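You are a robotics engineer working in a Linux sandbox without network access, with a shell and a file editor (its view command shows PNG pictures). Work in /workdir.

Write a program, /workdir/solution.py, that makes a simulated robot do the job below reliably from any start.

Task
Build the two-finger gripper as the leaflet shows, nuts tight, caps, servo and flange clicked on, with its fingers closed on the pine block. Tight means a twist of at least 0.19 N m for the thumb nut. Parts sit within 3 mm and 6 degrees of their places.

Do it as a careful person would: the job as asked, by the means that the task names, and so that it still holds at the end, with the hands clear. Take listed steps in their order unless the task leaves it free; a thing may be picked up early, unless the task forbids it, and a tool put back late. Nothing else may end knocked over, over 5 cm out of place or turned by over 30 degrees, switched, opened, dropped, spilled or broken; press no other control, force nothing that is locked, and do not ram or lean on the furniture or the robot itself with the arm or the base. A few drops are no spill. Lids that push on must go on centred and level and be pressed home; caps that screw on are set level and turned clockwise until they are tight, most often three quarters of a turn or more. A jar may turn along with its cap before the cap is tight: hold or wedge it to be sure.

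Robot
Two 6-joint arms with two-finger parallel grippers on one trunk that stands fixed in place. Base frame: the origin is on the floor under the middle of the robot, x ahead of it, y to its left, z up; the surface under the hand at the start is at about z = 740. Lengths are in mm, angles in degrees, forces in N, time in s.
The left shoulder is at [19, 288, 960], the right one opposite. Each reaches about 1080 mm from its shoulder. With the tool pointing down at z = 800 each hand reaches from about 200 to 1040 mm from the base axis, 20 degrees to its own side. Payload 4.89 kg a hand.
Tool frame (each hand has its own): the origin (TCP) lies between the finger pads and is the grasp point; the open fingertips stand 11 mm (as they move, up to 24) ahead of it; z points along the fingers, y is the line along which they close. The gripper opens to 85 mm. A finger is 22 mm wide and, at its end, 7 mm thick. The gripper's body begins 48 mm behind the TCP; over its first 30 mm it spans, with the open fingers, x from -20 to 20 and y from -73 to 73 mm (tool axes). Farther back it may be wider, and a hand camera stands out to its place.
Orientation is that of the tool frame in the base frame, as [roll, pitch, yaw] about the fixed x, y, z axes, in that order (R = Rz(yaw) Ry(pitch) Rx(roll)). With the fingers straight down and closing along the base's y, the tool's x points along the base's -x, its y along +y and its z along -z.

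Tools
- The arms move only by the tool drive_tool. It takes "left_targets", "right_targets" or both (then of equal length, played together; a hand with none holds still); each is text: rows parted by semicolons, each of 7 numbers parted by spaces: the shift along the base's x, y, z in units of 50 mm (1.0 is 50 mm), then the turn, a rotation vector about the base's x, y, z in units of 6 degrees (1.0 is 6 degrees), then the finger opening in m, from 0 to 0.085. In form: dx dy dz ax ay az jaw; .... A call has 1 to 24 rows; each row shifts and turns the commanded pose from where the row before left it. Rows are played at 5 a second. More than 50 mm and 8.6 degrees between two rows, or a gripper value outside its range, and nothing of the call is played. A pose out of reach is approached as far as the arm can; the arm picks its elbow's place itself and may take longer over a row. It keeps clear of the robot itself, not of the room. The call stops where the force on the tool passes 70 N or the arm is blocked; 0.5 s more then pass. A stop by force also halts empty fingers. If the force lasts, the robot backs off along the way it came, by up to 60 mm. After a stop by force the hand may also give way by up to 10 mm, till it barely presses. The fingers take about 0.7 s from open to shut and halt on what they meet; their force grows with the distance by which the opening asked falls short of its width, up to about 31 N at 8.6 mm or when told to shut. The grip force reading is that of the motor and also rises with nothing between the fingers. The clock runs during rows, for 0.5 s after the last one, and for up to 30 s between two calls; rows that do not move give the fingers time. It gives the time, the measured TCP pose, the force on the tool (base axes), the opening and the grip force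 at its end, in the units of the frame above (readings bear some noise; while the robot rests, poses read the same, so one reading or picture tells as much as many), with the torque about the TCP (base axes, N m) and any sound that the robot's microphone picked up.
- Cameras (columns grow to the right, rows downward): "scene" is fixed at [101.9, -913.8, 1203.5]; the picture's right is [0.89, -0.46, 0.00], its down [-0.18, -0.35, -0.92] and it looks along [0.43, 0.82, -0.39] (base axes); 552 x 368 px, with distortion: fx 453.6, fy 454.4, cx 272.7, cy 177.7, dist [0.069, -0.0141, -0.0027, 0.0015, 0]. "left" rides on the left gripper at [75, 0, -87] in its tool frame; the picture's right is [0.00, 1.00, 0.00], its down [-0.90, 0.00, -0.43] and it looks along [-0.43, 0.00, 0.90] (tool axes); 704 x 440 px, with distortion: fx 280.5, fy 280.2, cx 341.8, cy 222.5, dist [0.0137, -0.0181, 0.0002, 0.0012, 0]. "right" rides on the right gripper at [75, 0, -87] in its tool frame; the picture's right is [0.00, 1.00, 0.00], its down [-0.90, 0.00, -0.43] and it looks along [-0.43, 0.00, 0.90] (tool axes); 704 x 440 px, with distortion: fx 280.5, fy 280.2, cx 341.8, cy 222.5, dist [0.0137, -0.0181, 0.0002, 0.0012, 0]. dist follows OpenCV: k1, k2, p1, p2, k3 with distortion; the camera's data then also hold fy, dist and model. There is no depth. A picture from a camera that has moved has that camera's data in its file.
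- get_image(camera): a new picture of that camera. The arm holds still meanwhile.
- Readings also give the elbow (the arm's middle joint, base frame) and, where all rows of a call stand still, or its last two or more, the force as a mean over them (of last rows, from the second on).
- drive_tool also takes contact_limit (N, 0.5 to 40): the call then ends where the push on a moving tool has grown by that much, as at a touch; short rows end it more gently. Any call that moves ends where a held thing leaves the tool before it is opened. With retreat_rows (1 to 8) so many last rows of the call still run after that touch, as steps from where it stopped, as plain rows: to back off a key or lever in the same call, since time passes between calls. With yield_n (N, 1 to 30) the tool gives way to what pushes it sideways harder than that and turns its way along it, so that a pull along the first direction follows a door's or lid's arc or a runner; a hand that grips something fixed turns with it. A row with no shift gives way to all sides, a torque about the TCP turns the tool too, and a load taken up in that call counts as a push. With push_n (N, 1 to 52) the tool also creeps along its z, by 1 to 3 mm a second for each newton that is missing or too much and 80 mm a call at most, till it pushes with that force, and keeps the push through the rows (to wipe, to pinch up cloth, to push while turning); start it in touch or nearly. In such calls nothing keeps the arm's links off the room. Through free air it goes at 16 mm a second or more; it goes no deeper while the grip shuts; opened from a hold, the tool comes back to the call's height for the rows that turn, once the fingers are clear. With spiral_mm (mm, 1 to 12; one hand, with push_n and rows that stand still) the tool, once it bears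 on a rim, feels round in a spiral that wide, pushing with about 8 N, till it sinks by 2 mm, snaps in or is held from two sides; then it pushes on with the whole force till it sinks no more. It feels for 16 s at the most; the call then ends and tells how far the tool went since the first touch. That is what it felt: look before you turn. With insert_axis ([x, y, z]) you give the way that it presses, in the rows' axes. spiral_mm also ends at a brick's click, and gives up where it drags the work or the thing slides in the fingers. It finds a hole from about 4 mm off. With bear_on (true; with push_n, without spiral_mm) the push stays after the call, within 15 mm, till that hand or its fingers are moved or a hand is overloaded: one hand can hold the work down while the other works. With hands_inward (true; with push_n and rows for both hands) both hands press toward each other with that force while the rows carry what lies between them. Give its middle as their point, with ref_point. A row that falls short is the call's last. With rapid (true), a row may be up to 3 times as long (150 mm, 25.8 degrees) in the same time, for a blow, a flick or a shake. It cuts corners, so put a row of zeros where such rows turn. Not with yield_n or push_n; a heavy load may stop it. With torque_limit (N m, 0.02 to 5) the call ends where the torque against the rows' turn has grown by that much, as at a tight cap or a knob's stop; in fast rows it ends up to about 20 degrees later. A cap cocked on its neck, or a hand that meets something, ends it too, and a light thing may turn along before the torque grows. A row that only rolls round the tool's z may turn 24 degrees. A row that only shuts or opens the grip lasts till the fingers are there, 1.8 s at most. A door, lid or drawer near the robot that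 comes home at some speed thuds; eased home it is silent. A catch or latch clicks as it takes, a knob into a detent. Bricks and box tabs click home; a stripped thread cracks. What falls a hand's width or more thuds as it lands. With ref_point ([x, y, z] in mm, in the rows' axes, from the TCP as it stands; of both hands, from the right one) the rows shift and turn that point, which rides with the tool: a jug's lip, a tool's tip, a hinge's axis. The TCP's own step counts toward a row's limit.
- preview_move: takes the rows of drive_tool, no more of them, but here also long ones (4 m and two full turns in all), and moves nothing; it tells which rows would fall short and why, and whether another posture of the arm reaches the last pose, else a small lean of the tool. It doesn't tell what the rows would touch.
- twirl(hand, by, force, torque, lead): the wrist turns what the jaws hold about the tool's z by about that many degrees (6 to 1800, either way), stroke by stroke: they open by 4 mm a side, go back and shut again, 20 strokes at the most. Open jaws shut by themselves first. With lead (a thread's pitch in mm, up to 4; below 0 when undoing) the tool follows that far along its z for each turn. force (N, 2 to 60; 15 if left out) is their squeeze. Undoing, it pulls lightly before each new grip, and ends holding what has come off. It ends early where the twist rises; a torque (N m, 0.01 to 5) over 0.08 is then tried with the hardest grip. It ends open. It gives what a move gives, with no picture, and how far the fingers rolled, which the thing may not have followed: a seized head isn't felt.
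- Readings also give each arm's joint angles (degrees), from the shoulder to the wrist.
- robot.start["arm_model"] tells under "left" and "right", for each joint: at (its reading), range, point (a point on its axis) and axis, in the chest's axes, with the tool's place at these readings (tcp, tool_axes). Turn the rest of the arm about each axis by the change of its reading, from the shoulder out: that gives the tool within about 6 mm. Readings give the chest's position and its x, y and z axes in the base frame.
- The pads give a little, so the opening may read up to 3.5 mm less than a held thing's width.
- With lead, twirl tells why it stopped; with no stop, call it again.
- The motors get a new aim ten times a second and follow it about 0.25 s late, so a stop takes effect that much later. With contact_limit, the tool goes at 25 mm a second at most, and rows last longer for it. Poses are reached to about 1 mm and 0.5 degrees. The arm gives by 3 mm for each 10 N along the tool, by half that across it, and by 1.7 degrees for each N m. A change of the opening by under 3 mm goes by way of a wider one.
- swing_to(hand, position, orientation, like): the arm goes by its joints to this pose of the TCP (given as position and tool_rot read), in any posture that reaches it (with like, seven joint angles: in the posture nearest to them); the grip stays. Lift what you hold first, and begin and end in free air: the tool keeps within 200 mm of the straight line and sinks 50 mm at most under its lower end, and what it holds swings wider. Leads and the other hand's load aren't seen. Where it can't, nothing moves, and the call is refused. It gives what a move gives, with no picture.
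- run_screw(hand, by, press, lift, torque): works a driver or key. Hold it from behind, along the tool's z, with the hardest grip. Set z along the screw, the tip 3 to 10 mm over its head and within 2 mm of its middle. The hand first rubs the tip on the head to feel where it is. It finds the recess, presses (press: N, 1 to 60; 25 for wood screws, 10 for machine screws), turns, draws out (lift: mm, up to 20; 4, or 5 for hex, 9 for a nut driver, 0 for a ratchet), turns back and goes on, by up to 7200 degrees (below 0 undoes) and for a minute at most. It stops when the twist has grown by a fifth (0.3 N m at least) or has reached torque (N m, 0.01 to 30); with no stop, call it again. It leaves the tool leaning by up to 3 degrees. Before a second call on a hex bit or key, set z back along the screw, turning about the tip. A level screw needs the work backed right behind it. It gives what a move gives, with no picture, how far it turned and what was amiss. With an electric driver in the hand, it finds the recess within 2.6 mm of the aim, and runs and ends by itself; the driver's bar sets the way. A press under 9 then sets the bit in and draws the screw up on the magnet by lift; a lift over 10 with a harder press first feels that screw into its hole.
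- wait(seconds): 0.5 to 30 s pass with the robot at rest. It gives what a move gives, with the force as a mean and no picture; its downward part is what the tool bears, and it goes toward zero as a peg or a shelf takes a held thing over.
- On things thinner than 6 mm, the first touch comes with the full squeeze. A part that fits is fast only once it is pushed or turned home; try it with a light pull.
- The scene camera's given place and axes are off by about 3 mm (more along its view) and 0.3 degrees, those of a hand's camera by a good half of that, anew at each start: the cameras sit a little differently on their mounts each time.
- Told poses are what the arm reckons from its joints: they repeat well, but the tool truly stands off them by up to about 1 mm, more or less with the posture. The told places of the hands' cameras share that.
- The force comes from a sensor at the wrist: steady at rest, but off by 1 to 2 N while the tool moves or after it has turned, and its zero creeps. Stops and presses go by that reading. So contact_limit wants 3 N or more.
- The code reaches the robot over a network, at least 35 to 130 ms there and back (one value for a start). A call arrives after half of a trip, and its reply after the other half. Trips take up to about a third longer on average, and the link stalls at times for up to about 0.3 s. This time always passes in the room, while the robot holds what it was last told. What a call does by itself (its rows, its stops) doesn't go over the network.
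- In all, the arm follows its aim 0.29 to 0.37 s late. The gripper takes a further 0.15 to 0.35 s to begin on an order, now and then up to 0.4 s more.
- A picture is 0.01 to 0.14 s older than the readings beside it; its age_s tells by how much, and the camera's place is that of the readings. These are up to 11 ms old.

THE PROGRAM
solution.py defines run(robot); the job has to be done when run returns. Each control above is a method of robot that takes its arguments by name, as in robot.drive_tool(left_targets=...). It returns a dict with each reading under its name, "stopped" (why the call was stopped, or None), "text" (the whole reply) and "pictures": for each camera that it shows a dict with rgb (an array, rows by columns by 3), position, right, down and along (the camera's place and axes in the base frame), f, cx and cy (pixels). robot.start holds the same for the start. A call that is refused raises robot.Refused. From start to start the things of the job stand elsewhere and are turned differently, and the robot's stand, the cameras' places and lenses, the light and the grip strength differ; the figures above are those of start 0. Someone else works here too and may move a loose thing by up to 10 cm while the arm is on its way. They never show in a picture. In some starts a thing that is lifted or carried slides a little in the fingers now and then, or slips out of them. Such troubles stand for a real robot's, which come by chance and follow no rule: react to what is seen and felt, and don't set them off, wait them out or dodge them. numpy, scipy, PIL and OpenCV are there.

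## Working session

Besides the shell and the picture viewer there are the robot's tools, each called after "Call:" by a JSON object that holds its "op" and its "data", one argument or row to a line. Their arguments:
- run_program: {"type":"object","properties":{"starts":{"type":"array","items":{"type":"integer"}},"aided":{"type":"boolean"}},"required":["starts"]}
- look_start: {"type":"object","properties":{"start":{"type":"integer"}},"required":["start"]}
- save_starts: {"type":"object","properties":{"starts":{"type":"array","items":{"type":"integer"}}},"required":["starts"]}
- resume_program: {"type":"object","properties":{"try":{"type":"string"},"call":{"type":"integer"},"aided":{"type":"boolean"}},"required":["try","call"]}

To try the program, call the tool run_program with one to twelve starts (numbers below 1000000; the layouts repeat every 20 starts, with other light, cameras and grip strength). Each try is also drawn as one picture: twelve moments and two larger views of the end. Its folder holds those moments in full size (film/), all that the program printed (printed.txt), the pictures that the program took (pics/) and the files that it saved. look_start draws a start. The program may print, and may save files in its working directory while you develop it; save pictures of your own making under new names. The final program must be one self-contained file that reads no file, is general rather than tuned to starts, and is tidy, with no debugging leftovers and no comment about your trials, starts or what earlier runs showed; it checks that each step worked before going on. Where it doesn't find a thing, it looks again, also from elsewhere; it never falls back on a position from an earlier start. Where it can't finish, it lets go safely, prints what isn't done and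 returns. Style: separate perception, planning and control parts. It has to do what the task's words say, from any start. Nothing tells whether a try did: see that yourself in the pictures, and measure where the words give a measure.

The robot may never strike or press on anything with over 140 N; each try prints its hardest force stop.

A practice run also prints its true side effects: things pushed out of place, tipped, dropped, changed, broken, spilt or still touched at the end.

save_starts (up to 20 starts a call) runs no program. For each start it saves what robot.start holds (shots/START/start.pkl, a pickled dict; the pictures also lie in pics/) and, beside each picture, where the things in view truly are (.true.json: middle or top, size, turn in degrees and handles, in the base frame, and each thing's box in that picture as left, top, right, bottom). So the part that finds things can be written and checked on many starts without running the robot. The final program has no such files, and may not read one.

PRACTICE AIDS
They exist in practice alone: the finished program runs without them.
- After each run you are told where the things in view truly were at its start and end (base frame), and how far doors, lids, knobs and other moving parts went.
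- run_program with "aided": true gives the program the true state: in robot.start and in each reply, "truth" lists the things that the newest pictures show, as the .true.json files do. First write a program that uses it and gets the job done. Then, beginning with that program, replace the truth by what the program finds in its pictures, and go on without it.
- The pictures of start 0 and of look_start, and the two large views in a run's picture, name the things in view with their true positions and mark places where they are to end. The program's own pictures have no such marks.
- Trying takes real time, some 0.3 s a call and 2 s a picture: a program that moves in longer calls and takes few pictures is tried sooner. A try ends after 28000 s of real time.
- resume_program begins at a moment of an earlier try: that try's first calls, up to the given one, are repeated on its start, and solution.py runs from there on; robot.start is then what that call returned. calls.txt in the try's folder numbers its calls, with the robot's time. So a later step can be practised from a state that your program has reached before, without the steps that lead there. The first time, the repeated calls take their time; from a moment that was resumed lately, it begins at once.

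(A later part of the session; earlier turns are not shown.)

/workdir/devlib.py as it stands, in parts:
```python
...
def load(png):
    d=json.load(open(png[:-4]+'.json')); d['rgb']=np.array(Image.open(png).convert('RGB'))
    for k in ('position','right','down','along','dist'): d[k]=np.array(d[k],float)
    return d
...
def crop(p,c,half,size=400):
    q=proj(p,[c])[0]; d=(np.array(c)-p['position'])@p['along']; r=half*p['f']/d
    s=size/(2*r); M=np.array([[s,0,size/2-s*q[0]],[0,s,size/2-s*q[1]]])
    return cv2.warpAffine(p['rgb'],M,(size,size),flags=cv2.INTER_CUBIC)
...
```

Call:
{"op": "run_program", "data": {
  "starts": [148,149,150,151,152,153,154,155,156,157,158,159]
}}

```text
start 148: the program ran to its end; ended at 1478 s after 641 calls; force stops 0; side effects: none; picture: runs/040_start148/film.png
truly, at the start (base frame, mm): blue gear link middle [699.0, 241.0, 754.0], turned -142.0 degrees; plain link middle [440.0, 11.0, 754.0], turned -167.0 degrees; blue finger middle [407.0, 324.0, 756.0], turned -61.0 degrees; finger pad middle [494.0, 438.0, 752.0], turned 122.0 degrees; red gear link middle [420.0, -272.0, 754.0], turned -98.0 degrees; plain link middle [568.0, -381.0, 754.0], turned -82.0 degrees; red finger middle [446.0, -426.0, 756.0], turned -76.0 degrees; finger pad middle [514.0, -325.0, 752.0], turned 160.0 degrees; drive pinion middle [728.0, -110.0, 752.0], turned -110.0 degrees; gear cover middle [667.0, 388.0, 747.0], turned 134.0 degrees; pine block middle [620.0, -567.0, 786.0], turned 8.0 degrees; pivot cap middle [421.0, 146.0, 748.0], turned -74.0 degrees; pivot cap middle [530.0, 177.0, 748.0], turned 126.0 degrees; thumb nut middle [492.0, 294.0, 749.0], turned -44.0 degrees; pivot cap middle [647.0, -337.0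, 748.0], turned -62.0 degrees; pivot cap middle [600.0, -300.0, 748.0], turned -73.0 degrees
truly, at the end (base frame, mm): blue gear link middle [628.0, -25.0, 770.0], turned -59.0 degrees; plain link middle [569.0, -71.0, 770.0], turned -120.0 degrees; blue finger middle [641.0, -111.0, 782.0], turned -91.0 degrees; finger pad middle [557.0, -155.0, 788.0], turned -90.0 degrees; red gear link middle [562.0, -26.0, 770.0], turned -121.0 degrees; plain link middle [621.0, -70.0, 770.0], turned -59.0 degrees; red finger middle [550.0, -111.0, 782.0], turned -89.0 degrees; finger pad middle [632.0, -155.0, 788.0], turned 90.0 degrees; gear cover middle [595.0, 2.0, 774.0], turned -90.0 degrees; pine block middle [595.0, -175.0, 796.0], turned -90.0 degrees; pivot cap middle [555.0, -94.0, 784.0], turned -77.0 degrees; pivot cap middle [543.0, -57.0, 784.0], turned 167.0 degrees; thumb nut middle [595.0, -68.0, 783.0], turned -63.0 degrees; pivot cap middle [635.0, -94.0, 784.0], turned -87.0 degrees; pivot cap middle [648.0, -57.0, 784.0], turned -22.0 degrees

start 149: the program ran to its end; ended at 1150 s after 509 calls; force stops 0; side effects: none; picture: runs/040_start149/film.png
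truly, at the start (base frame, mm): blue gear link middle [707.0, 402.0, 754.0], turned -104.0 degrees; plain link middle [535.0, 273.0, 754.0], turned -88.0 degrees; blue finger middle [673.0, 216.0, 756.0], turned -60.0 degrees; finger pad middle [530.0, 361.0, 752.0], turned -176.0 degrees; red gear link middle [678.0, -467.0, 754.0], turned -166.0 degrees; plain link middle [393.0, -538.0, 754.0], turned 37.0 degrees; red finger middle [483.0, -341.0, 756.0], turned -100.0 degrees; finger pad middle [614.0, -240.0, 752.0], turned -167.0 degrees; drive pinion middle [684.0, 78.0, 752.0], turned 42.0 degrees; gear cover middle [461.0, 486.0, 747.0], turned -21.0 degrees; pine block middle [367.0, -259.0, 786.0], turned -101.0 degrees; pivot cap middle [333.0, -91.0, 748.0], turned 139.0 degrees; pivot cap middle [435.0, -34.0, 748.0], turned -139.0 degrees; thumb nut middle [409.0, 89.0, 749.0], turned -56.0 degrees; pivot cap middle [388.0, -12.0, 748.0], turned -78.0 degrees; pivot cap middle [388.0, -61.0, 748.0], turned 59.0 degrees
truly, at the end (base frame, mm): blue gear link middle [579.0, 24.0, 770.0], turned -59.0 degrees; plain link middle [518.0, -20.0, 770.0], turned -122.0 degrees; blue finger middle [590.0, -61.0, 782.0], turned -91.0 degrees; finger pad middle [507.0, -105.0, 788.0], turned 90.0 degrees; red gear link middle [511.0, 24.0, 770.0], turned -122.0 degrees; plain link middle [571.0, -20.0, 770.0], turned -59.0 degrees; red finger middle [498.0, -61.0, 782.0], turned -89.0 degrees; finger pad middle [582.0, -105.0, 788.0], turned -90.0 degrees; gear cover middle [545.0, 52.0, 774.0], turned -90.0 degrees; pine block middle [544.0, -125.0, 796.0], turned -90.0 degrees; pivot cap middle [598.0, -7.0, 784.0], turned 116.0 degrees; pivot cap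 middle [585.0, -44.0, 784.0], turned 137.0 degrees; thumb nut middle [545.0, 122.0, 783.0], turned -6.0 degrees; pivot cap middle [492.0, -7.0, 784.0], turned -9.0 degrees; pivot cap middle [504.0, -44.0, 784.0], turned 83.0 degrees; thumb nut middle [545.0, -18.0, 783.0], turned -61.0 degrees

start 150: the program ran to its end; ended at 1548 s after 668 calls; force stops 0; side effects: none; picture: runs/040_start150/film.png
truly, at the start (base frame, mm): blue gear link middle [615.0, 294.0, 754.0], turned -102.0 degrees; plain link middle [328.0, 253.0, 754.0], turned 8.0 degrees; blue finger middle [314.0, 72.0, 756.0], turned 93.0 degrees; finger pad middle [640.0, 384.0, 752.0], turned -135.0 degrees; red gear link middle [533.0, -284.0, 754.0], turned 161.0 degrees; plain link middle [349.0, -372.0, 754.0], turned -36.0 degrees; red finger middle [427.0, -293.0, 756.0], turned 87.0 degrees; finger pad middle [323.0, -231.0, 752.0], turned 102.0 degrees; drive pinion middle [369.0, 80.0, 752.0], turned -18.0 degrees; gear cover middle [492.0, 589.0, 747.0], turned -23.0 degrees; pine block middle [591.0, -452.0, 786.0], turned -104.0 degrees; pivot cap middle [576.0, 388.0, 748.0], turned -67.0 degrees; pivot cap middle [631.0, 54.0, 748.0], turned 34.0 degrees; thumb nut middle [347.0, -82.0, 749.0], turned -66.0 degrees; pivot cap middle [274.0, -48.0, 748.0], turned -80.0 degrees; pivot cap middle [632.0, -96.0, 748.0], turned -86.0 degrees
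truly, at the end (base frame, mm): blue gear link middle [528.0, 74.0, 770.0], turned -59.0 degrees; plain link middle [469.0, 30.0, 770.0], turned -121.0 degrees; blue finger middle [540.0, -11.0, 782.0], turned -91.0 degrees; finger pad middle [532.0, -56.0, 788.0], turned 90.0 degrees; red gear link middle [461.0, 75.0, 770.0], turned -121.0 degrees; plain link middle [521.0, 29.0, 770.0], turned -60.0 degrees; red finger middle [449.0, -11.0, 782.0], turned -89.0 degrees; finger pad middle [457.0, -56.0, 788.0], turned 90.0 degrees; gear cover middle [495.0, 102.0, 774.0], turned -90.0 degrees; pine block middle [495.0, -75.0, 796.0], turned -90.0 degrees; pivot cap middle [455.0, 6.0, 784.0], turned -174.0 degrees; pivot cap middle [547.0, 43.0, 784.0], turned 98.0 degrees; thumb nut middle [495.0, 32.0, 783.0], turned -77.0 degrees; pivot cap middle [442.0, 43.0, 784.0], turned 10.0 degrees; pivot cap middle [535.0, 5.0, 784.0], turned -52.0 degrees; thumb nut middle [495.0, 172.0, 783.0], turned -93.0 degrees

start 151: the program ran to its end; ended at 1257 s after 548 calls; force stops 0; side effects: none; picture: runs/040_start151/film.png
truly, at the start (base frame, mm): blue gear link middle [373.0, 379.0, 754.0], turned -159.0 degrees; plain link middle [506.0, 322.0, 754.0], turned -122.0 degrees; blue finger middle [415.0, 141.0, 756.0], turned -99.0 degrees; finger pad middle [501.0, 226.0, 752.0], turned -75.0 degrees; red gear link middle [565.0, -409.0, 754.0], turned 4.0 degrees; plain link middle [538.0, -315.0, 754.0], turned -179.0 degrees; red finger middle [417.0, -393.0, 756.0], turned 144.0 degrees; finger pad middle [458.0, -496.0, 752.0], turned 40.0 degrees; drive pinion middle [623.0, -116.0, 752.0], turned 81.0 degrees; gear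 cover middle [312.0, 36.0, 747.0], turned -101.0 degrees; pine block middle [422.0, -612.0, 786.0], turned 69.0 degrees; pivot cap middle [550.0, 153.0, 748.0], turned 121.0 degrees; pivot cap middle [512.0, 158.0, 748.0], turned -147.0 degrees; thumb nut middle [615.0, -194.0, 749.0], turned 163.0 degrees; pivot cap middle [285.0, -266.0, 748.0], turned -41.0 degrees; pivot cap middle [304.0, -565.0, 748.0], turned -57.0 degrees
truly, at the end (base frame, mm): blue gear link middle [528.0, -76.0, 770.0], turned -59.0 degrees; plain link middle [469.0, -121.0, 770.0], turned -120.0 degrees; blue finger middle [541.0, -161.0, 782.0], turned -91.0 degrees; finger pad middle [533.0, -205.0, 788.0], turned 90.0 degrees; red gear link middle [462.0, -76.0, 770.0], turned -120.0 degrees; plain link middle [521.0, -120.0, 770.0], turned -59.0 degrees; red finger middle [450.0, -162.0, 782.0], turned -90.0 degrees; finger pad middle [458.0, -206.0, 788.0], turned 90.0 degrees; gear cover middle [495.0, -47.0, 774.0], turned -90.0 degrees; pine block middle [495.0, -225.0, 796.0], turned 90.0 degrees; pivot cap middle [548.0, -107.0, 784.0], turned 126.0 degrees; pivot cap middle [456.0, -145.0, 784.0], turned 164.0 degrees; thumb nut middle [495.0, -118.0, 783.0], turned 149.0 degrees; pivot cap middle [535.0, -144.0, 784.0], turned -7.0 degrees; pivot cap middle [443.0, -108.0, 784.0], turned 45.0 degrees; thumb nut middle [495.0, 22.0, 783.0], turned 25.0 degrees

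start 152: the program ran to its end; ended at 1801 s after 723 calls; force stops 0; side effects: none; picture: runs/040_start152/film.png
truly, at the start (base frame, mm): blue gear link middle [555.0, 632.0, 754.0], turned -161.0 degrees; plain link middle [680.0, 330.0, 754.0], turned 108.0 degrees; blue finger middle [579.0, 439.0, 756.0], turned -43.0 degrees; finger pad middle [462.0, 385.0, 752.0], turned -119.0 degrees; red gear link middle [701.0, -181.0, 754.0], turned 101.0 degrees; plain link middle [578.0, -138.0, 754.0], turned -177.0 degrees; red finger middle [505.0, -224.0, 756.0], turned -92.0 degrees; finger pad middle [526.0, -403.0, 752.0], turned 71.0 degrees; drive pinion middle [402.0, 123.0, 752.0], turned 38.0 degrees; gear cover middle [819.0, 452.0, 747.0], turned -62.0 degrees; pine block middle [601.0, -313.0, 786.0], turned -9.0 degrees; pivot cap middle [449.0, 327.0, 748.0], turned 31.0 degrees; pivot cap middle [529.0, 358.0, 748.0], turned 122.0 degrees; thumb nut middle [454.0, 38.0, 749.0], turned 132.0 degrees; pivot cap middle [381.0, -109.0, 748.0], turned 132.0 degrees; pivot cap middle [463.0, -37.0, 748.0], turned 15.0 degrees
truly, at the end (base frame, mm): blue gear link middle [628.0, 124.0, 770.0], turned -59.0 degrees; plain link middle [569.0, 80.0, 770.0], turned -121.0 degrees; blue finger middle [640.0, 39.0, 782.0], turned -91.0 degrees; finger pad middle [557.0, -5.0, 788.0], turned 90.0 degrees; red gear link middle [562.0, 125.0, 770.0], turned -121.0 degrees; plain link middle [621.0, 79.0, 770.0], turned -60.0 degrees; red finger middle [549.0, 39.0, 782.0], turned -90.0 degrees; finger pad middle [632.0, -6.0, 788.0], turned 90.0 degrees; drive pinion middle [607.0, 177.0, 768.0], turned -154.0 degrees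; gear cover middle [595.0, 152.0, 774.0], turned -90.0 degrees; pine block middle [594.0, -25.0, 796.0], turned 90.0 degrees; pivot cap middle [543.0, 93.0, 784.0], turned 72.0 degrees; pivot cap middle [555.0, 56.0, 784.0], turned 103.0 degrees; thumb nut middle [595.0, 222.0, 783.0], turned -142.0 degrees; pivot cap middle [647.0, 93.0, 784.0], turned 153.0 degrees; pivot cap middle [635.0, 56.0, 784.0], turned -10.0 degrees

start 153: the program ran to its end; ended at 1201 s after 517 calls; force stops 0; side effects: none; picture: runs/040_start153/film.png
truly, at the start (base frame, mm): blue gear link middle [700.0, 352.0, 754.0], turned -56.0 degrees; plain link middle [639.0, 154.0, 754.0], turned -86.0 degrees; blue finger middle [508.0, 326.0, 756.0], turned -22.0 degrees; finger pad middle [350.0, 14.0, 752.0], turned -151.0 degrees; red gear link middle [587.0, -272.0, 754.0], turned -165.0 degrees; plain link middle [289.0, -35.0, 754.0], turned -109.0 degrees; red finger middle [439.0, -277.0, 756.0], turned -26.0 degrees; finger pad middle [319.0, -334.0, 752.0], turned -115.0 degrees; drive pinion middle [396.0, 295.0, 752.0], turned 89.0 degrees; gear cover middle [590.0, 471.0, 747.0], turned 1.0 degrees; pine block middle [393.0, -494.0, 786.0], turned -75.0 degrees; pivot cap middle [325.0, 195.0, 748.0], turned -31.0 degrees; pivot cap middle [351.0, 252.0, 748.0], turned -24.0 degrees; thumb nut middle [294.0, -125.0, 749.0], turned 102.0 degrees; pivot cap middle [344.0, -90.0, 748.0], turned -34.0 degrees; pivot cap middle [460.0, -350.0, 748.0], turned -174.0 degrees
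truly, at the end (base frame, mm): blue gear link middle [528.0, 24.0, 770.0], turned -59.0 degrees; plain link middle [521.0, -21.0, 770.0], turned -60.0 degrees; blue finger middle [540.0, -62.0, 782.0], turned -91.0 degrees; finger pad middle [457.0, -105.0, 788.0], turned 90.0 degrees; red gear link middle [461.0, 25.0, 770.0], turned -121.0 degrees; plain link middle [469.0, -20.0, 770.0], turned -121.0 degrees; red finger middle [449.0, -61.0, 782.0], turned -89.0 degrees; finger pad middle [532.0, -106.0, 788.0], turned -90.0 degrees; gear cover middle [495.0, 52.0, 774.0], turned -90.0 degrees; pine block middle [495.0, -125.0, 796.0], turned -90.0 degrees; pivot cap middle [535.0, -44.0, 784.0], turned -56.0 degrees; pivot cap middle [547.0, -7.0, 784.0], turned -124.0 degrees; thumb nut middle [495.0, -18.0, 783.0], turned 77.0 degrees; pivot cap middle [455.0, -44.0, 784.0], turned 21.0 degrees; pivot cap middle [442.0, -7.0, 784.0], turned -119.0 degrees; thumb nut middle [495.0, 122.0, 783.0], turned 161.0 degrees

start 154: the program ran to its end; ended at 1454 s after 616 calls; force stops 0; side effects: none; picture: runs/040_start154/film.png
truly, at the start (base frame, mm): blue gear link middle [629.0, 376.0, 754.0], turned -133.0 degrees; plain link middle [334.0, 11.0, 754.0], turned -16.0 degrees; blue finger middle [478.0, 328.0, 756.0], turned -97.0 degrees; finger pad middle [284.0, 391.0, 752.0], turned -2.0 degrees; red gear link middle [609.0, -45.0, 754.0], turned 95.0 degrees; plain link middle [583.0, -168.0, 754.0], turned -4.0 degrees; red finger middle [567.0, -338.0, 756.0], turned -71.0 degrees; finger pad middle [356.0, -315.0, 752.0], turned -109.0 degrees; drive pinion middle [354.0, 157.0, 752.0], turned -94.0 degrees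; gear cover middle [416.0, 519.0, 747.0], turned -166.0 degrees; pine block middle [496.0, -484.0, 786.0], turned 119.0 degrees; pivot cap middle [332.0, 431.0, 748.0], turned 169.0 degrees; pivot cap middle [387.0, -68.0, 748.0], turned -38.0 degrees; thumb nut middle [348.0, 297.0, 749.0], turned 162.0 degrees; pivot cap middle [333.0, -49.0, 748.0], turned -135.0 degrees; pivot cap middle [401.0, -200.0, 748.0], turned -102.0 degrees
truly, at the end (base frame, mm): blue gear link middle [528.0, 75.0, 770.0], turned -59.0 degrees; plain link middle [469.0, 30.0, 770.0], turned -122.0 degrees; blue finger middle [540.0, -11.0, 782.0], turned -91.0 degrees; finger pad middle [532.0, -55.0, 788.0], turned 90.0 degrees; red gear link middle [461.0, 75.0, 770.0], turned -122.0 degrees; plain link middle [521.0, 30.0, 770.0], turned -60.0 degrees; red finger middle [449.0, -10.0, 782.0], turned -89.0 degrees; finger pad middle [457.0, -55.0, 788.0], turned -90.0 degrees; gear cover middle [494.0, 103.0, 774.0], turned -90.0 degrees; pine block middle [494.0, -75.0, 796.0], turned 90.0 degrees; pivot cap middle [535.0, 6.0, 784.0], turned -82.0 degrees; pivot cap middle [454.0, 7.0, 784.0], turned -43.0 degrees; thumb nut middle [495.0, 32.0, 783.0], turned 103.0 degrees; pivot cap middle [442.0, 43.0, 784.0], turned -51.0 degrees; pivot cap middle [547.0, 43.0, 784.0], turned -111.0 degrees; thumb nut middle [495.0, 172.0, 783.0], turned 28.0 degrees

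start 155: the program ran to its end; ended at 1191 s after 514 calls; force stops 0; side effects: none; picture: runs/040_start155/film.png
truly, at the start (base frame, mm): blue gear link middle [658.0, 279.0, 754.0], turned 5.0 degrees; plain link middle [795.0, 304.0, 754.0], turned -139.0 degrees; blue finger middle [548.0, 330.0, 756.0], turned -85.0 degrees; finger pad middle [761.0, 397.0, 752.0], turned -62.0 degrees; red gear link middle [728.0, -304.0, 754.0], turned 75.0 degrees; plain link middle [631.0, -470.0, 754.0], turned -65.0 degrees; red finger middle [543.0, -354.0, 756.0], turned 23.0 degrees; finger pad middle [758.0, -422.0, 752.0], turned -8.0 degrees; drive pinion middle [462.0, 215.0, 752.0], turned 157.0 degrees; gear cover middle [531.0, 481.0, 747.0], turned -31.0 degrees; pine block middle [519.0, -544.0, 786.0], turned 50.0 degrees; pivot cap middle [415.0, -49.0, 748.0], turned -124.0 degrees; pivot cap middle [679.0, 200.0, 748.0], turned -163.0 degrees; thumb nut middle [474.0, -42.0, 749.0], turned 155.0 degrees; pivot cap middle [494.0, -245.0, 748.0], turned 102.0 degrees; pivot cap middle [423.0, -258.0, 748.0], turned -78.0 degrees
truly, at the end (base frame, mm): blue gear link middle [628.0, 24.0, 770.0], turned -59.0 degrees; plain link middle [621.0, -21.0, 770.0], turned -60.0 degrees; blue finger middle [640.0, -61.0, 782.0], turned -91.0 degrees; finger pad middle [632.0, -106.0, 788.0], turned 90.0 degrees; red gear link middle [562.0, 24.0, 770.0], turned -121.0 degrees; plain link middle [569.0, -21.0, 770.0], turned -121.0 degrees; red finger middle [549.0, -61.0, 782.0], turned -90.0 degrees; finger pad middle [557.0, -106.0, 788.0], turned 90.0 degrees; gear cover middle [596.0, 52.0, 774.0], turned -90.0 degrees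; pine block middle [594.0, -125.0, 796.0], turned 90.0 degrees; pivot cap middle [543.0, -7.0, 784.0], turned -52.0 degrees; pivot cap middle [635.0, -44.0, 784.0], turned 128.0 degrees; thumb nut middle [595.0, -18.0, 783.0], turned 128.0 degrees; pivot cap middle [647.0, -7.0, 784.0], turned 93.0 degrees; pivot cap middle [555.0, -44.0, 784.0], turned -22.0 degrees; thumb nut middle [595.0, 122.0, 783.0], turned 143.0 degrees

start 156: the program ran to its end; ended at 1178 s after 524 calls; force stops 0; side effects: none; picture: runs/040_start156/film.png
truly, at the start (base frame, mm): blue gear link middle [649.0, 341.0, 754.0], turned -3.0 degrees; plain link middle [715.0, 214.0, 754.0], turned -37.0 degrees; blue finger middle [422.0, 397.0, 756.0], turned 64.0 degrees; finger pad middle [605.0, 506.0, 752.0], turned -69.0 degrees; red gear link middle [735.0, -141.0, 754.0], turned -59.0 degrees; plain link middle [672.0, -274.0, 754.0], turned -39.0 degrees; red finger middle [448.0, -104.0, 756.0], turned -87.0 degrees; finger pad middle [465.0, -244.0, 752.0], turned -61.0 degrees; drive pinion middle [432.0, 60.0, 752.0], turned -95.0 degrees; gear cover middle [587.0, 603.0, 747.0], turned 9.0 degrees; pine block middle [475.0, -353.0, 786.0], turned 155.0 degrees; pivot cap middle [397.0, 148.0, 748.0], turned 117.0 degrees; pivot cap middle [418.0, 299.0, 748.0], turned -168.0 degrees; thumb nut middle [563.0, 324.0, 749.0], turned -94.0 degrees; pivot cap middle [740.0, -31.0, 748.0], turned 48.0 degrees; pivot cap middle [387.0, -81.0, 748.0], turned 44.0 degrees
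truly, at the end (base frame, mm): blue gear link middle [629.0, 124.0, 770.0], turned -59.0 degrees; plain link middle [569.0, 79.0, 770.0], turned -120.0 degrees; blue finger middle [641.0, 39.0, 782.0], turned -91.0 degrees; finger pad middle [557.0, -5.0, 788.0], turned 90.0 degrees; red gear link middle [562.0, 124.0, 770.0], turned -121.0 degrees; plain link middle [621.0, 80.0, 770.0], turned -59.0 degrees; red finger middle [550.0, 39.0, 782.0], turned -90.0 degrees; finger pad middle [632.0, -5.0, 788.0], turned -90.0 degrees; drive pinion middle [607.0, 177.0, 768.0], turned -11.0 degrees; gear cover middle [595.0, 151.0, 774.0], turned -90.0 degrees; pine block middle [595.0, -25.0, 796.0], turned 90.0 degrees; pivot cap middle [543.0, 93.0, 784.0], turned -172.0 degrees; pivot cap middle [555.0, 56.0, 784.0], turned -171.0 degrees; thumb nut middle [595.0, 222.0, 783.0], turned -43.0 degrees; pivot cap middle [635.0, 56.0, 784.0], turned 68.0 degrees; pivot cap middle [648.0, 93.0, 784.0], turned 50.0 degrees

start 157: the program ran to its end; ended at 1204 s after 515 calls; force stops 0; side effects: none; picture: runs/040_start157/film.png
truly, at the start (base frame, mm): blue gear link middle [506.0, 327.0, 754.0], turned -91.0 degrees; plain link middle [329.0, 357.0, 754.0], turned 97.0 degrees; blue finger middle [569.0, 236.0, 756.0], turned -178.0 degrees; finger pad middle [680.0, 259.0, 752.0], turned 76.0 degrees; red gear link middle [535.0, -248.0, 754.0], turned -143.0 degrees; plain link middle [664.0, -83.0, 754.0], turned -48.0 degrees; red finger middle [488.0, -382.0, 756.0], turned -171.0 degrees; finger pad middle [364.0, -510.0, 752.0], turned -165.0 degrees; drive pinion middle [688.0, 106.0, 752.0], turned 27.0 degrees;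 gear cover middle [467.0, 472.0, 747.0], turned -140.0 degrees; pine block middle [615.0, -416.0, 786.0], turned 102.0 degrees; pivot cap middle [432.0, 236.0, 748.0], turned 174.0 degrees; pivot cap middle [424.0, -73.0, 748.0], turned 76.0 degrees; thumb nut middle [396.0, -151.0, 749.0], turned 34.0 degrees; pivot cap middle [386.0, -38.0, 748.0], turned 124.0 degrees; pivot cap middle [388.0, -458.0, 748.0], turned -55.0 degrees
truly, at the end (base frame, mm): blue gear link middle [578.0, 24.0, 770.0], turned -59.0 degrees; plain link middle [571.0, -21.0, 770.0], turned -59.0 degrees; blue finger middle [591.0, -61.0, 782.0], turned -91.0 degrees; finger pad middle [583.0, -105.0, 788.0], turned -90.0 degrees; red gear link middle [512.0, 24.0, 770.0], turned -121.0 degrees; plain link middle [519.0, -21.0, 770.0], turned -120.0 degrees; red finger middle [500.0, -61.0, 782.0], turned -89.0 degrees; finger pad middle [508.0, -105.0, 788.0], turned -90.0 degrees; gear cover middle [545.0, 52.0, 774.0], turned -90.0 degrees; pine block middle [545.0, -125.0, 796.0], turned 90.0 degrees; pivot cap middle [505.0, -44.0, 784.0], turned 109.0 degrees; pivot cap middle [585.0, -44.0, 784.0], turned 34.0 degrees; thumb nut middle [545.0, -18.0, 783.0], turned 29.0 degrees; pivot cap middle [493.0, -7.0, 784.0], turned 15.0 degrees; pivot cap middle [597.0, -7.0, 784.0], turned 53.0 degrees; thumb nut middle [545.0, 122.0, 783.0], turned -45.0 degrees

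start 158: the program ran to its end; ended at 1238 s after 541 calls; force stops 0; side effects: none; picture: runs/040_start158/film.png
truly, at the start (base frame, mm): blue gear link middle [711.0, 389.0, 754.0], turned -9.0 degrees; plain link middle [362.0, 262.0, 754.0], turned 154.0 degrees; blue finger middle [508.0, 283.0, 756.0], turned 167.0 degrees; finger pad middle [374.0, 321.0, 752.0], turned 92.0 degrees; red gear link middle [640.0, -367.0, 754.0], turned -102.0 degrees; plain link middle [509.0, -321.0, 754.0], turned 10.0 degrees; red finger middle [398.0, -464.0, 756.0], turned 96.0 degrees; finger pad middle [548.0, -183.0, 752.0], turned 14.0 degrees; drive pinion middle [369.0, -224.0, 752.0], turned 116.0 degrees; gear cover middle [603.0, 560.0, 747.0], turned -51.0 degrees; pine block middle [504.0, -452.0, 786.0], turned 180.0 degrees; pivot cap middle [386.0, 382.0, 748.0], turned 71.0 degrees; pivot cap middle [392.0, 203.0, 748.0], turned 155.0 degrees; thumb nut middle [620.0, 281.0, 749.0], turned 154.0 degrees; pivot cap middle [456.0, -219.0, 748.0], turned -17.0 degrees; pivot cap middle [355.0, -147.0, 748.0], turned 153.0 degrees
truly, at the end (base frame, mm): blue gear link middle [578.0, 74.0, 770.0], turned -59.0 degrees; plain link middle [571.0, 29.0, 770.0], turned -60.0 degrees; blue finger middle [590.0, -12.0, 782.0], turned -91.0 degrees; finger pad middle [582.0, -56.0, 788.0], turned -90.0 degrees; red gear link middle [512.0, 74.0, 770.0], turned -121.0 degrees; plain link middle [519.0, 29.0, 770.0], turned -121.0 degrees; red finger middle [499.0, -11.0, 782.0], turned -90.0 degrees; finger pad middle [507.0, -55.0, 788.0], turned 90.0 degrees; gear cover middle [545.0, 102.0, 774.0], turned -90.0 degrees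; pine block middle [544.0, -75.0, 796.0], turned 90.0 degrees; pivot cap middle [505.0, 6.0, 784.0], turned 21.0 degrees; pivot cap middle [493.0, 43.0, 784.0], turned -149.0 degrees; thumb nut middle [545.0, 172.0, 783.0], turned -170.0 degrees; pivot cap middle [597.0, 42.0, 784.0], turned 16.0 degrees; pivot cap middle [585.0, 5.0, 784.0], turned 142.0 degrees; thumb nut middle [545.0, 32.0, 783.0], turned 87.0 degrees

start 159: the program ran to its end; ended at 1302 s after 562 calls; force stops 0; side effects: none; picture: runs/040_start159/film.png
truly, at the start (base frame, mm): blue gear link middle [697.0, 488.0, 754.0], turned 65.0 degrees; plain link middle [388.0, 449.0, 754.0], turned 79.0 degrees; blue finger middle [531.0, 424.0, 756.0], turned 56.0 degrees; finger pad middle [398.0, 207.0, 752.0], turned 109.0 degrees; red gear link middle [594.0, -243.0, 754.0], turned -16.0 degrees; plain link middle [459.0, -331.0, 754.0], turned -66.0 degrees; red finger middle [669.0, -431.0, 756.0], turned 86.0 degrees; finger pad middle [525.0, -169.0, 752.0], turned -179.0 degrees; drive pinion middle [713.0, 56.0, 752.0], turned 56.0 degrees; gear cover middle [516.0, 582.0, 747.0], turned 29.0 degrees; pine block middle [422.0, -195.0, 786.0], turned -164.0 degrees; pivot cap middle [728.0, 207.0, 748.0], turned -66.0 degrees; pivot cap middle [443.0, 391.0, 748.0], turned -73.0 degrees; thumb nut middle [787.0, 349.0, 749.0], turned -176.0 degrees; pivot cap middle [462.0, 37.0, 748.0], turned 43.0 degrees; pivot cap middle [430.0, -67.0, 748.0], turned 152.0 degrees
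truly, at the end (base frame, mm): blue gear link middle [628.0, 124.0, 770.0], turned -59.0 degrees; plain link middle [621.0, 79.0, 770.0], turned -59.0 degrees; blue finger middle [641.0, 39.0, 782.0], turned -91.0 degrees; finger pad middle [558.0, -5.0, 788.0], turned -90.0 degrees; red gear link middle [561.0, 125.0, 770.0], turned -122.0 degrees; plain link middle [569.0, 80.0, 770.0], turned -121.0 degrees; red finger middle [549.0, 39.0, 782.0], turned -89.0 degrees; finger pad middle [633.0, -6.0, 788.0], turned -90.0 degrees; drive pinion middle [607.0, 177.0, 768.0], turned 97.0 degrees; gear cover middle [595.0, 152.0, 774.0], turned -90.0 degrees; pine block middle [595.0, -25.0, 796.0], turned -90.0 degrees; pivot cap middle [635.0, 56.0, 784.0], turned -14.0 degrees; pivot cap middle [555.0, 56.0, 784.0], turned -77.0 degrees; thumb nut middle [595.0, 82.0, 783.0], turned 128.0 degrees; pivot cap middle [542.0, 93.0, 784.0], turned 112.0 degrees; pivot cap middle [648.0, 93.0, 784.0], turned 162.0 degrees
```

```bash
cd /workdir && ls runs/040_start152 runs/040_start152/film && ls runs/040_start152/pics | tail -5; wc -c runs/040_start*/printed.txt; python -c "
from PIL import Image
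print(Image.open('runs/040_start152/film.png').size)"; head -5 runs/040_start152/calls.txt; grep -c -i twirl runs/040_start*/calls.txt
```

```text
runs/040_start152:
calls.txt
film
film.png
pics
printed.txt
solution.py

runs/040_start152/film:
00_0s.png
01_44s.png
02_105s.png
03_157s.png
04_227s.png
05_389s.png
06_573s.png
07_879s.png
08_1055s.png
09_1282s.png
10_1581s.png
11_1801s.png
773_left.png
780_left.json
780_left.png
782_left.json
782_left.png
0 runs/040_start148/printed.txt
0 runs/040_start149/printed.txt
0 runs/040_start150/printed.txt
0 runs/040_start151/printed.txt
0 runs/040_start152/printed.txt
0 runs/040_start153/printed.txt
0 runs/040_start154/printed.txt
0 runs/040_start155/printed.txt
0 runs/040_start156/printed.txt
0 runs/040_start157/printed.txt
0 runs/040_start158/printed.txt
0 runs/040_start159/printed.txt
0 total
(1280, 1000)
1 1.5 s drive_tool
2 4.6 s drive_tool
3 4.7 s get_image
4 7.5 s drive_tool
5 7.5 s get_image
runs/040_start148/calls.txt:6
runs/040_start149/calls.txt:6
runs/040_start150/calls.txt:6
runs/040_start151/calls.txt:6
runs/040_start152/calls.txt:6
runs/040_start153/calls.txt:6
runs/040_start154/calls.txt:6
runs/040_start155/calls.txt:6
runs/040_start156/calls.txt:6
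runs/040_start157/calls.txt:6
runs/040_start158/calls.txt:6
runs/040_start159/calls.txt:6
```

View /workdir/runs/040_start152/film.png

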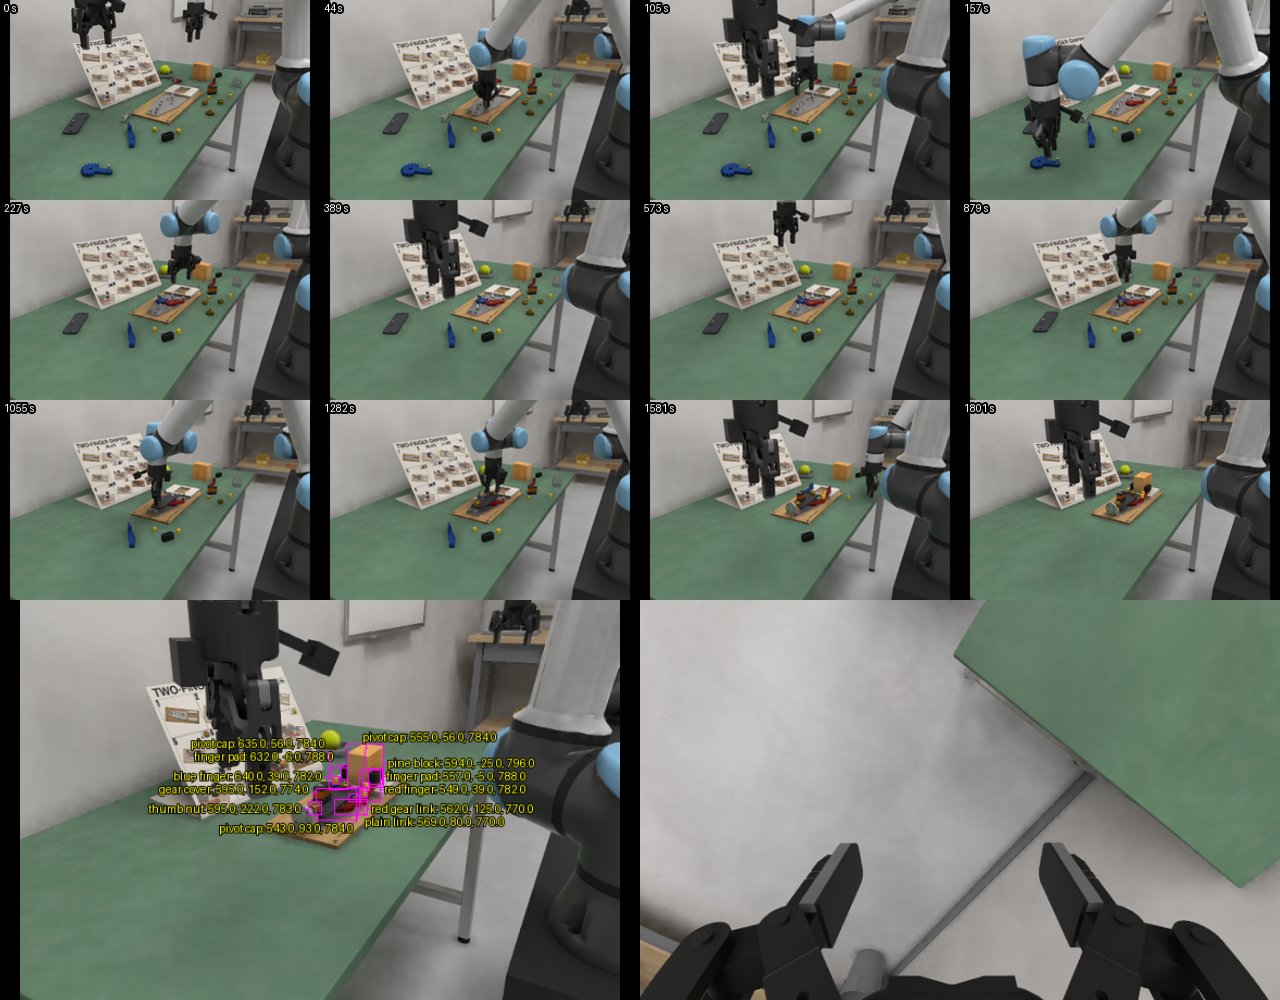

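```bash
cd /workdir && python - <<'EOF'
import glob,json,re,numpy as np,cv2
from PIL import Image,ImageDraw
print(open(sorted(glob.glob('runs/040_start152/pics/*.json'))[-1]).read()[:600])
print(Image.open('runs/040_start152/film/11_1801s.png').size)
tiles=[]
for s in range(148,160):
    f=sorted(glob.glob(f'runs/040_start{s}/film/*.png'))[-1]
    im=Image.open(f).convert('RGB'); W,H=im.size
    im=im.crop((int(W*.40),int(H*.28),int(W*.78),int(H*.66))).resize((460,307),Image.LANCZOS)
    ImageDraw.Draw(im).text((4,4),str(s),fill=(255,255,0)); tiles.append(np.array(im))
Image.fromarray(np.vstack([np.hstack(tiles[k:k+3]) for k in range(0,12,3)])).save('tmp/a.png')
tiles=[]
for s in range(148,160):
    f=sorted(glob.glob(f'runs/040_start{s}/pics/*.png'))[-1]
    im=Image.open(f).convert('RGB').resize((480,300),Image.LANCZOS)
    ImageDraw.Draw(im).text((4,4),str(s),fill=(255,255,0)); tiles.append(np.array(im))
Image.fromarray(np.vstack([np.hstack(tiles[k:k+3]) for k in range(0,12,3)])).save('tmp/b.png')
EOF
```

```text
{"position": [630.5, 23.9, 951.1], "right": [-0.002, 1.0, -0.0001], "down": [0.9022, 0.0019, 0.4313], "along": [0.4313, 0.0007, -0.9022], "f": 280.5, "cx": 341.8, "cy": 222.5, "fy": 280.2, "dist": [0.0137, -0.0181, 0.0002, 0.0012, 0], "model": "radial", "age_s": 0.035}
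(640, 400)
```

View /workdir/tmp/a.png

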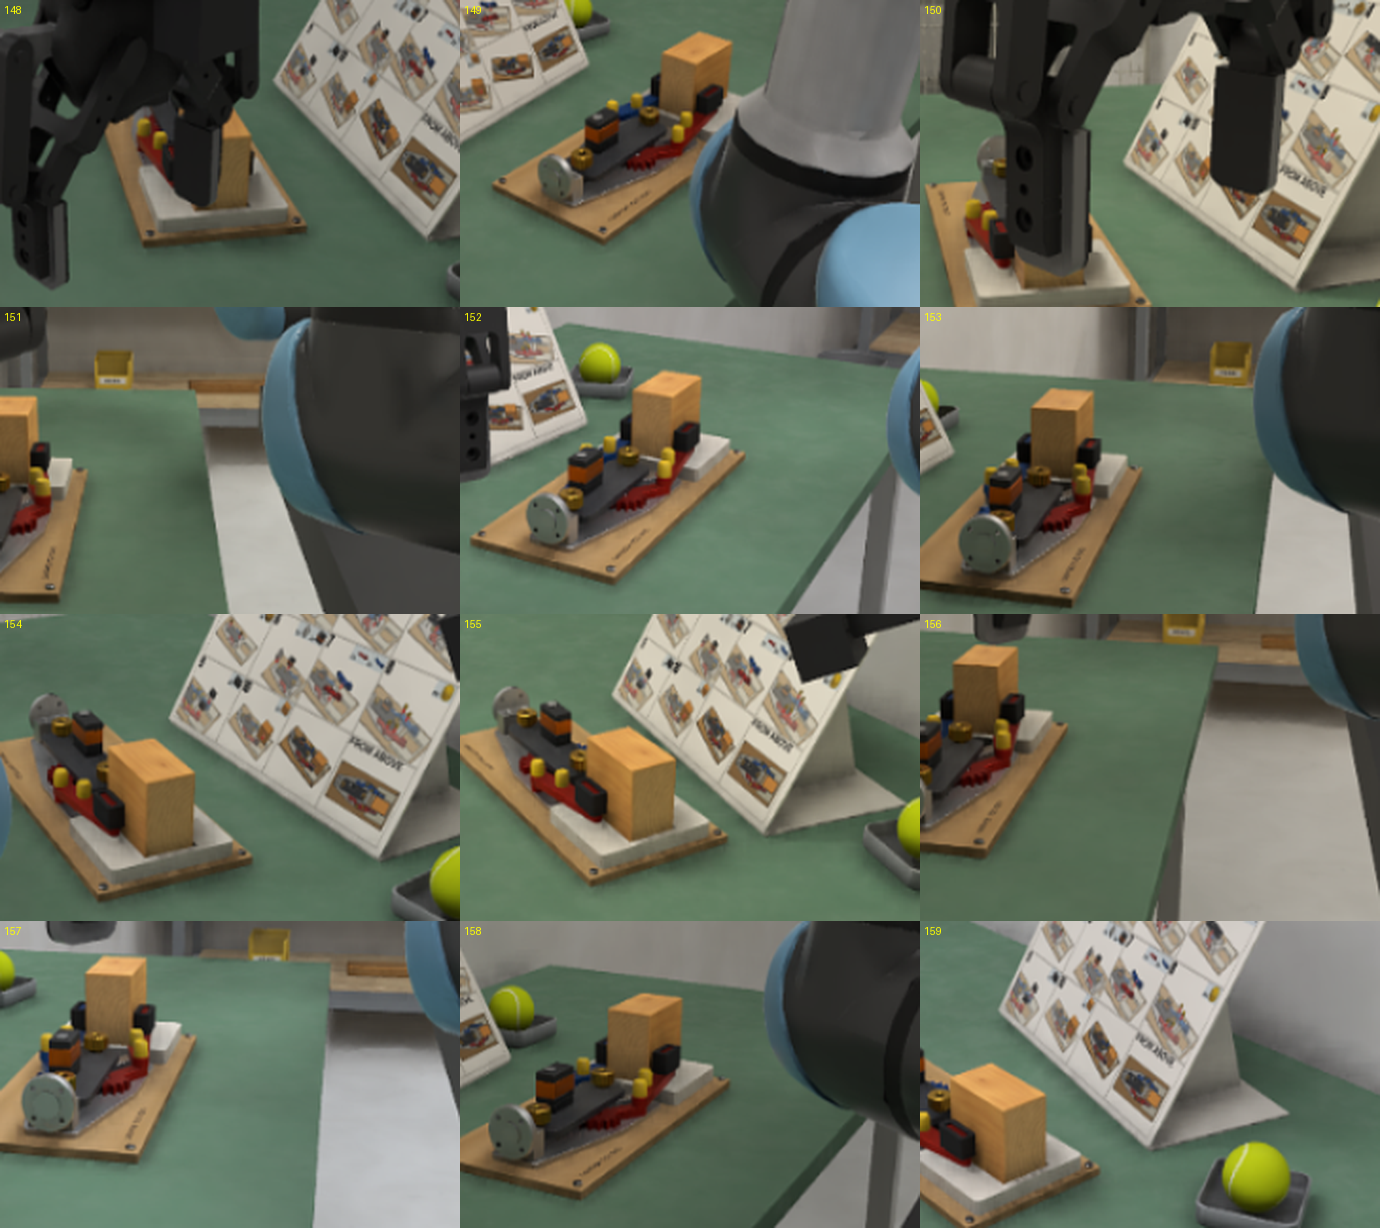

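View /workdir/tmp/b.png

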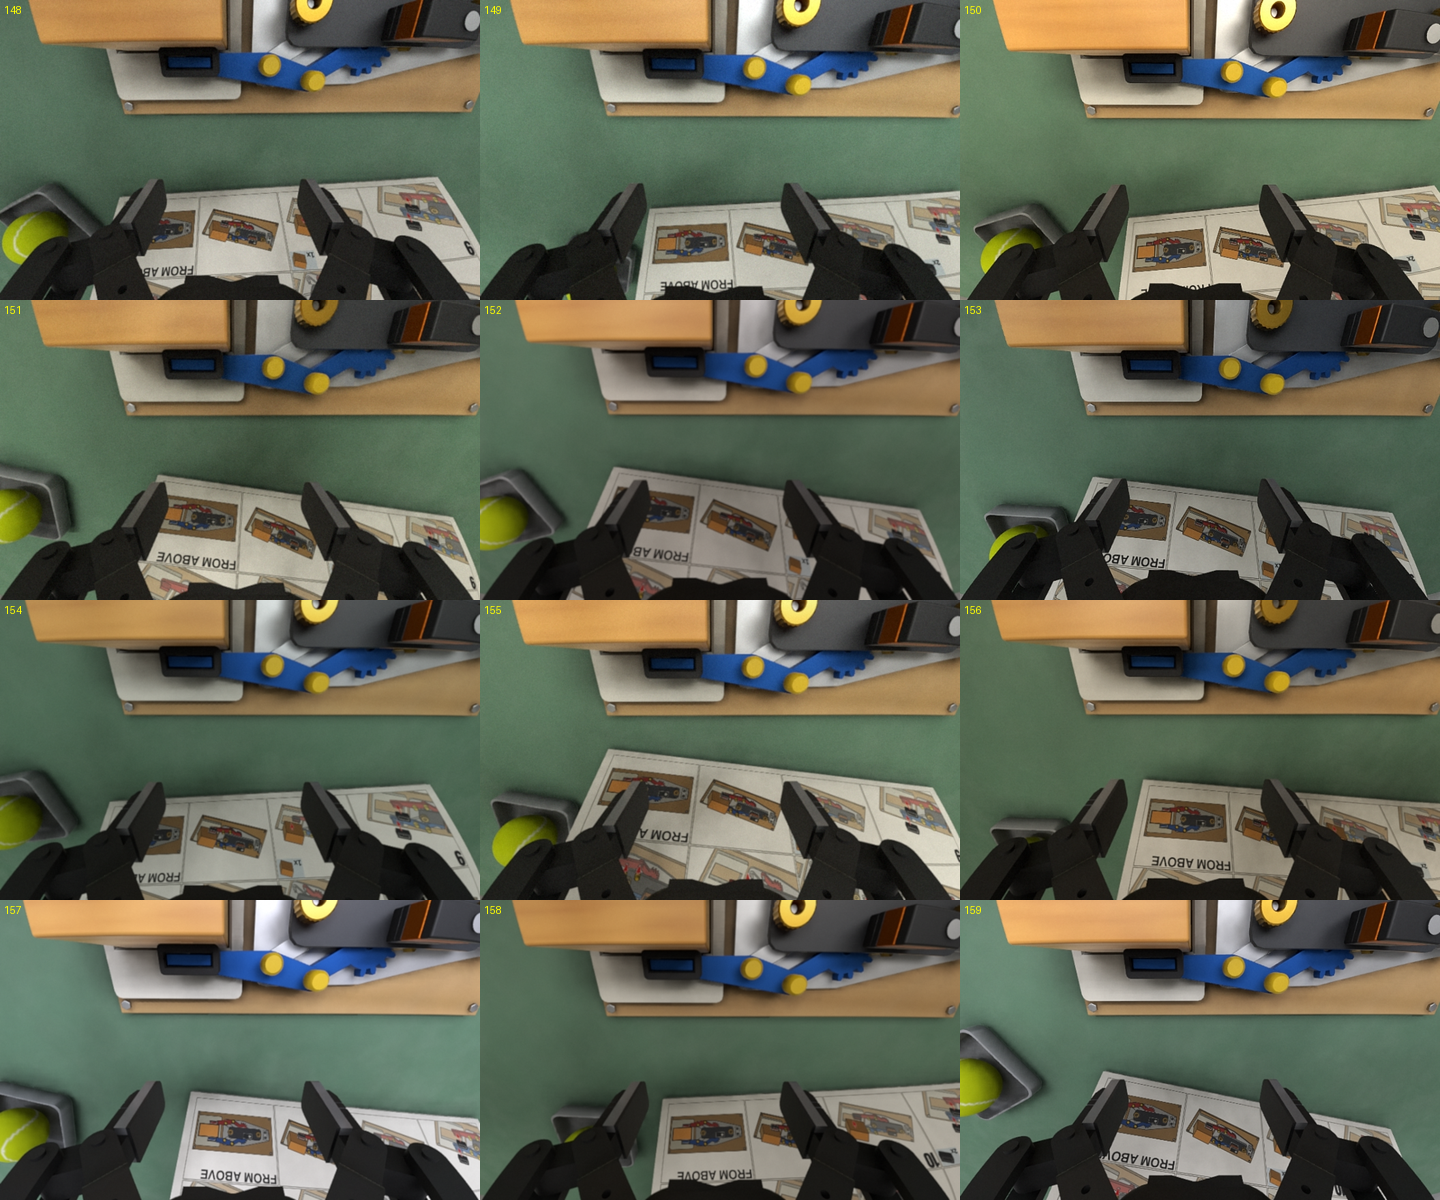

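```bash
cd /workdir && awk '{$1="";$2="";$3="";print}' runs/040_start*/calls.txt | sort | uniq -c | sort -rn | head; python - <<'EOF'
import glob,json,re,numpy as np,cv2
from PIL import Image,ImageDraw
bedxy={148:(595,-10),151:(495,-60),156:(595,139),159:(595,139),150:(495,90)}
tiles=[]
for s,(x,y) in bedxy.items():
    P=np.array([x,y+116,739.5+45.])
    for f in sorted(glob.glob(f'runs/040_start{s}/pics/*.json'))[::-1]:
        c=json.load(open(f)); d=P-np.array(c['position']); z=d@c['along']
        u=c['cx']+c['f']*(d@c['right'])/z; v=c['cy']+c['f']*(d@c['down'])/z
        if z>0 and 60<u<644 and 50<v<250:
            im=Image.open(f[:-5]+'.png').convert('RGB').resize((480,300),Image.LANCZOS)
            ImageDraw.Draw(im).text((4,4),f'{s} {f.split("/")[-1]} of {sorted(glob.glob(f"runs/040_start{s}/pics/*.json"))[-1].split("/")[-1]}',fill=(255,255,0)); tiles.append(np.array(im)); break
tiles.append(tiles[0]*0)
Image.fromarray(np.vstack([np.hstack(tiles[k:k+3]) for k in range(0,6,3)])).save('tmp/a.png')
# hunts: a picture from 200 mm over the table, followed by three from round it
for s in range(148,160):
    fs=sorted(glob.glob(f'runs/040_start{s}/pics/*.json')); C=[json.load(open(f)) for f in fs]
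    print(s,len(fs),[f.split('/')[-1][:-5] for f,c in zip(fs,C) if abs(c['position'][2]-(739.3+200+87))<2.5 and not f.split('/')[-1].startswith('000')])
EOF
```

```text
   4815    drive_tool
   1462    get_image
    529    preview_move
     72    twirl
148 137 ['234_left', '322_right', '372_right', '629_right']
149 106 []
150 151 ['204_left', '231_left', '260_left', '286_left', '427_left', '641_left']
151 116 ['107_left', '185_right']
152 191 ['142_left', '164_right', '180_right', '192_left', '203_right', '216_left', '225_left', '262_right', '285_right', '294_right', '309_right', '323_left', '335_left', '385_left', '539_right']
153 110 ['488_right']
154 131 ['086_right', '314_right', '514_left', '588_left']
155 110 ['084_right']
156 104 []
157 110 ['154_left']
158 110 ['355_right']
159 122 ['285_right', '293_right', '501_left']
```

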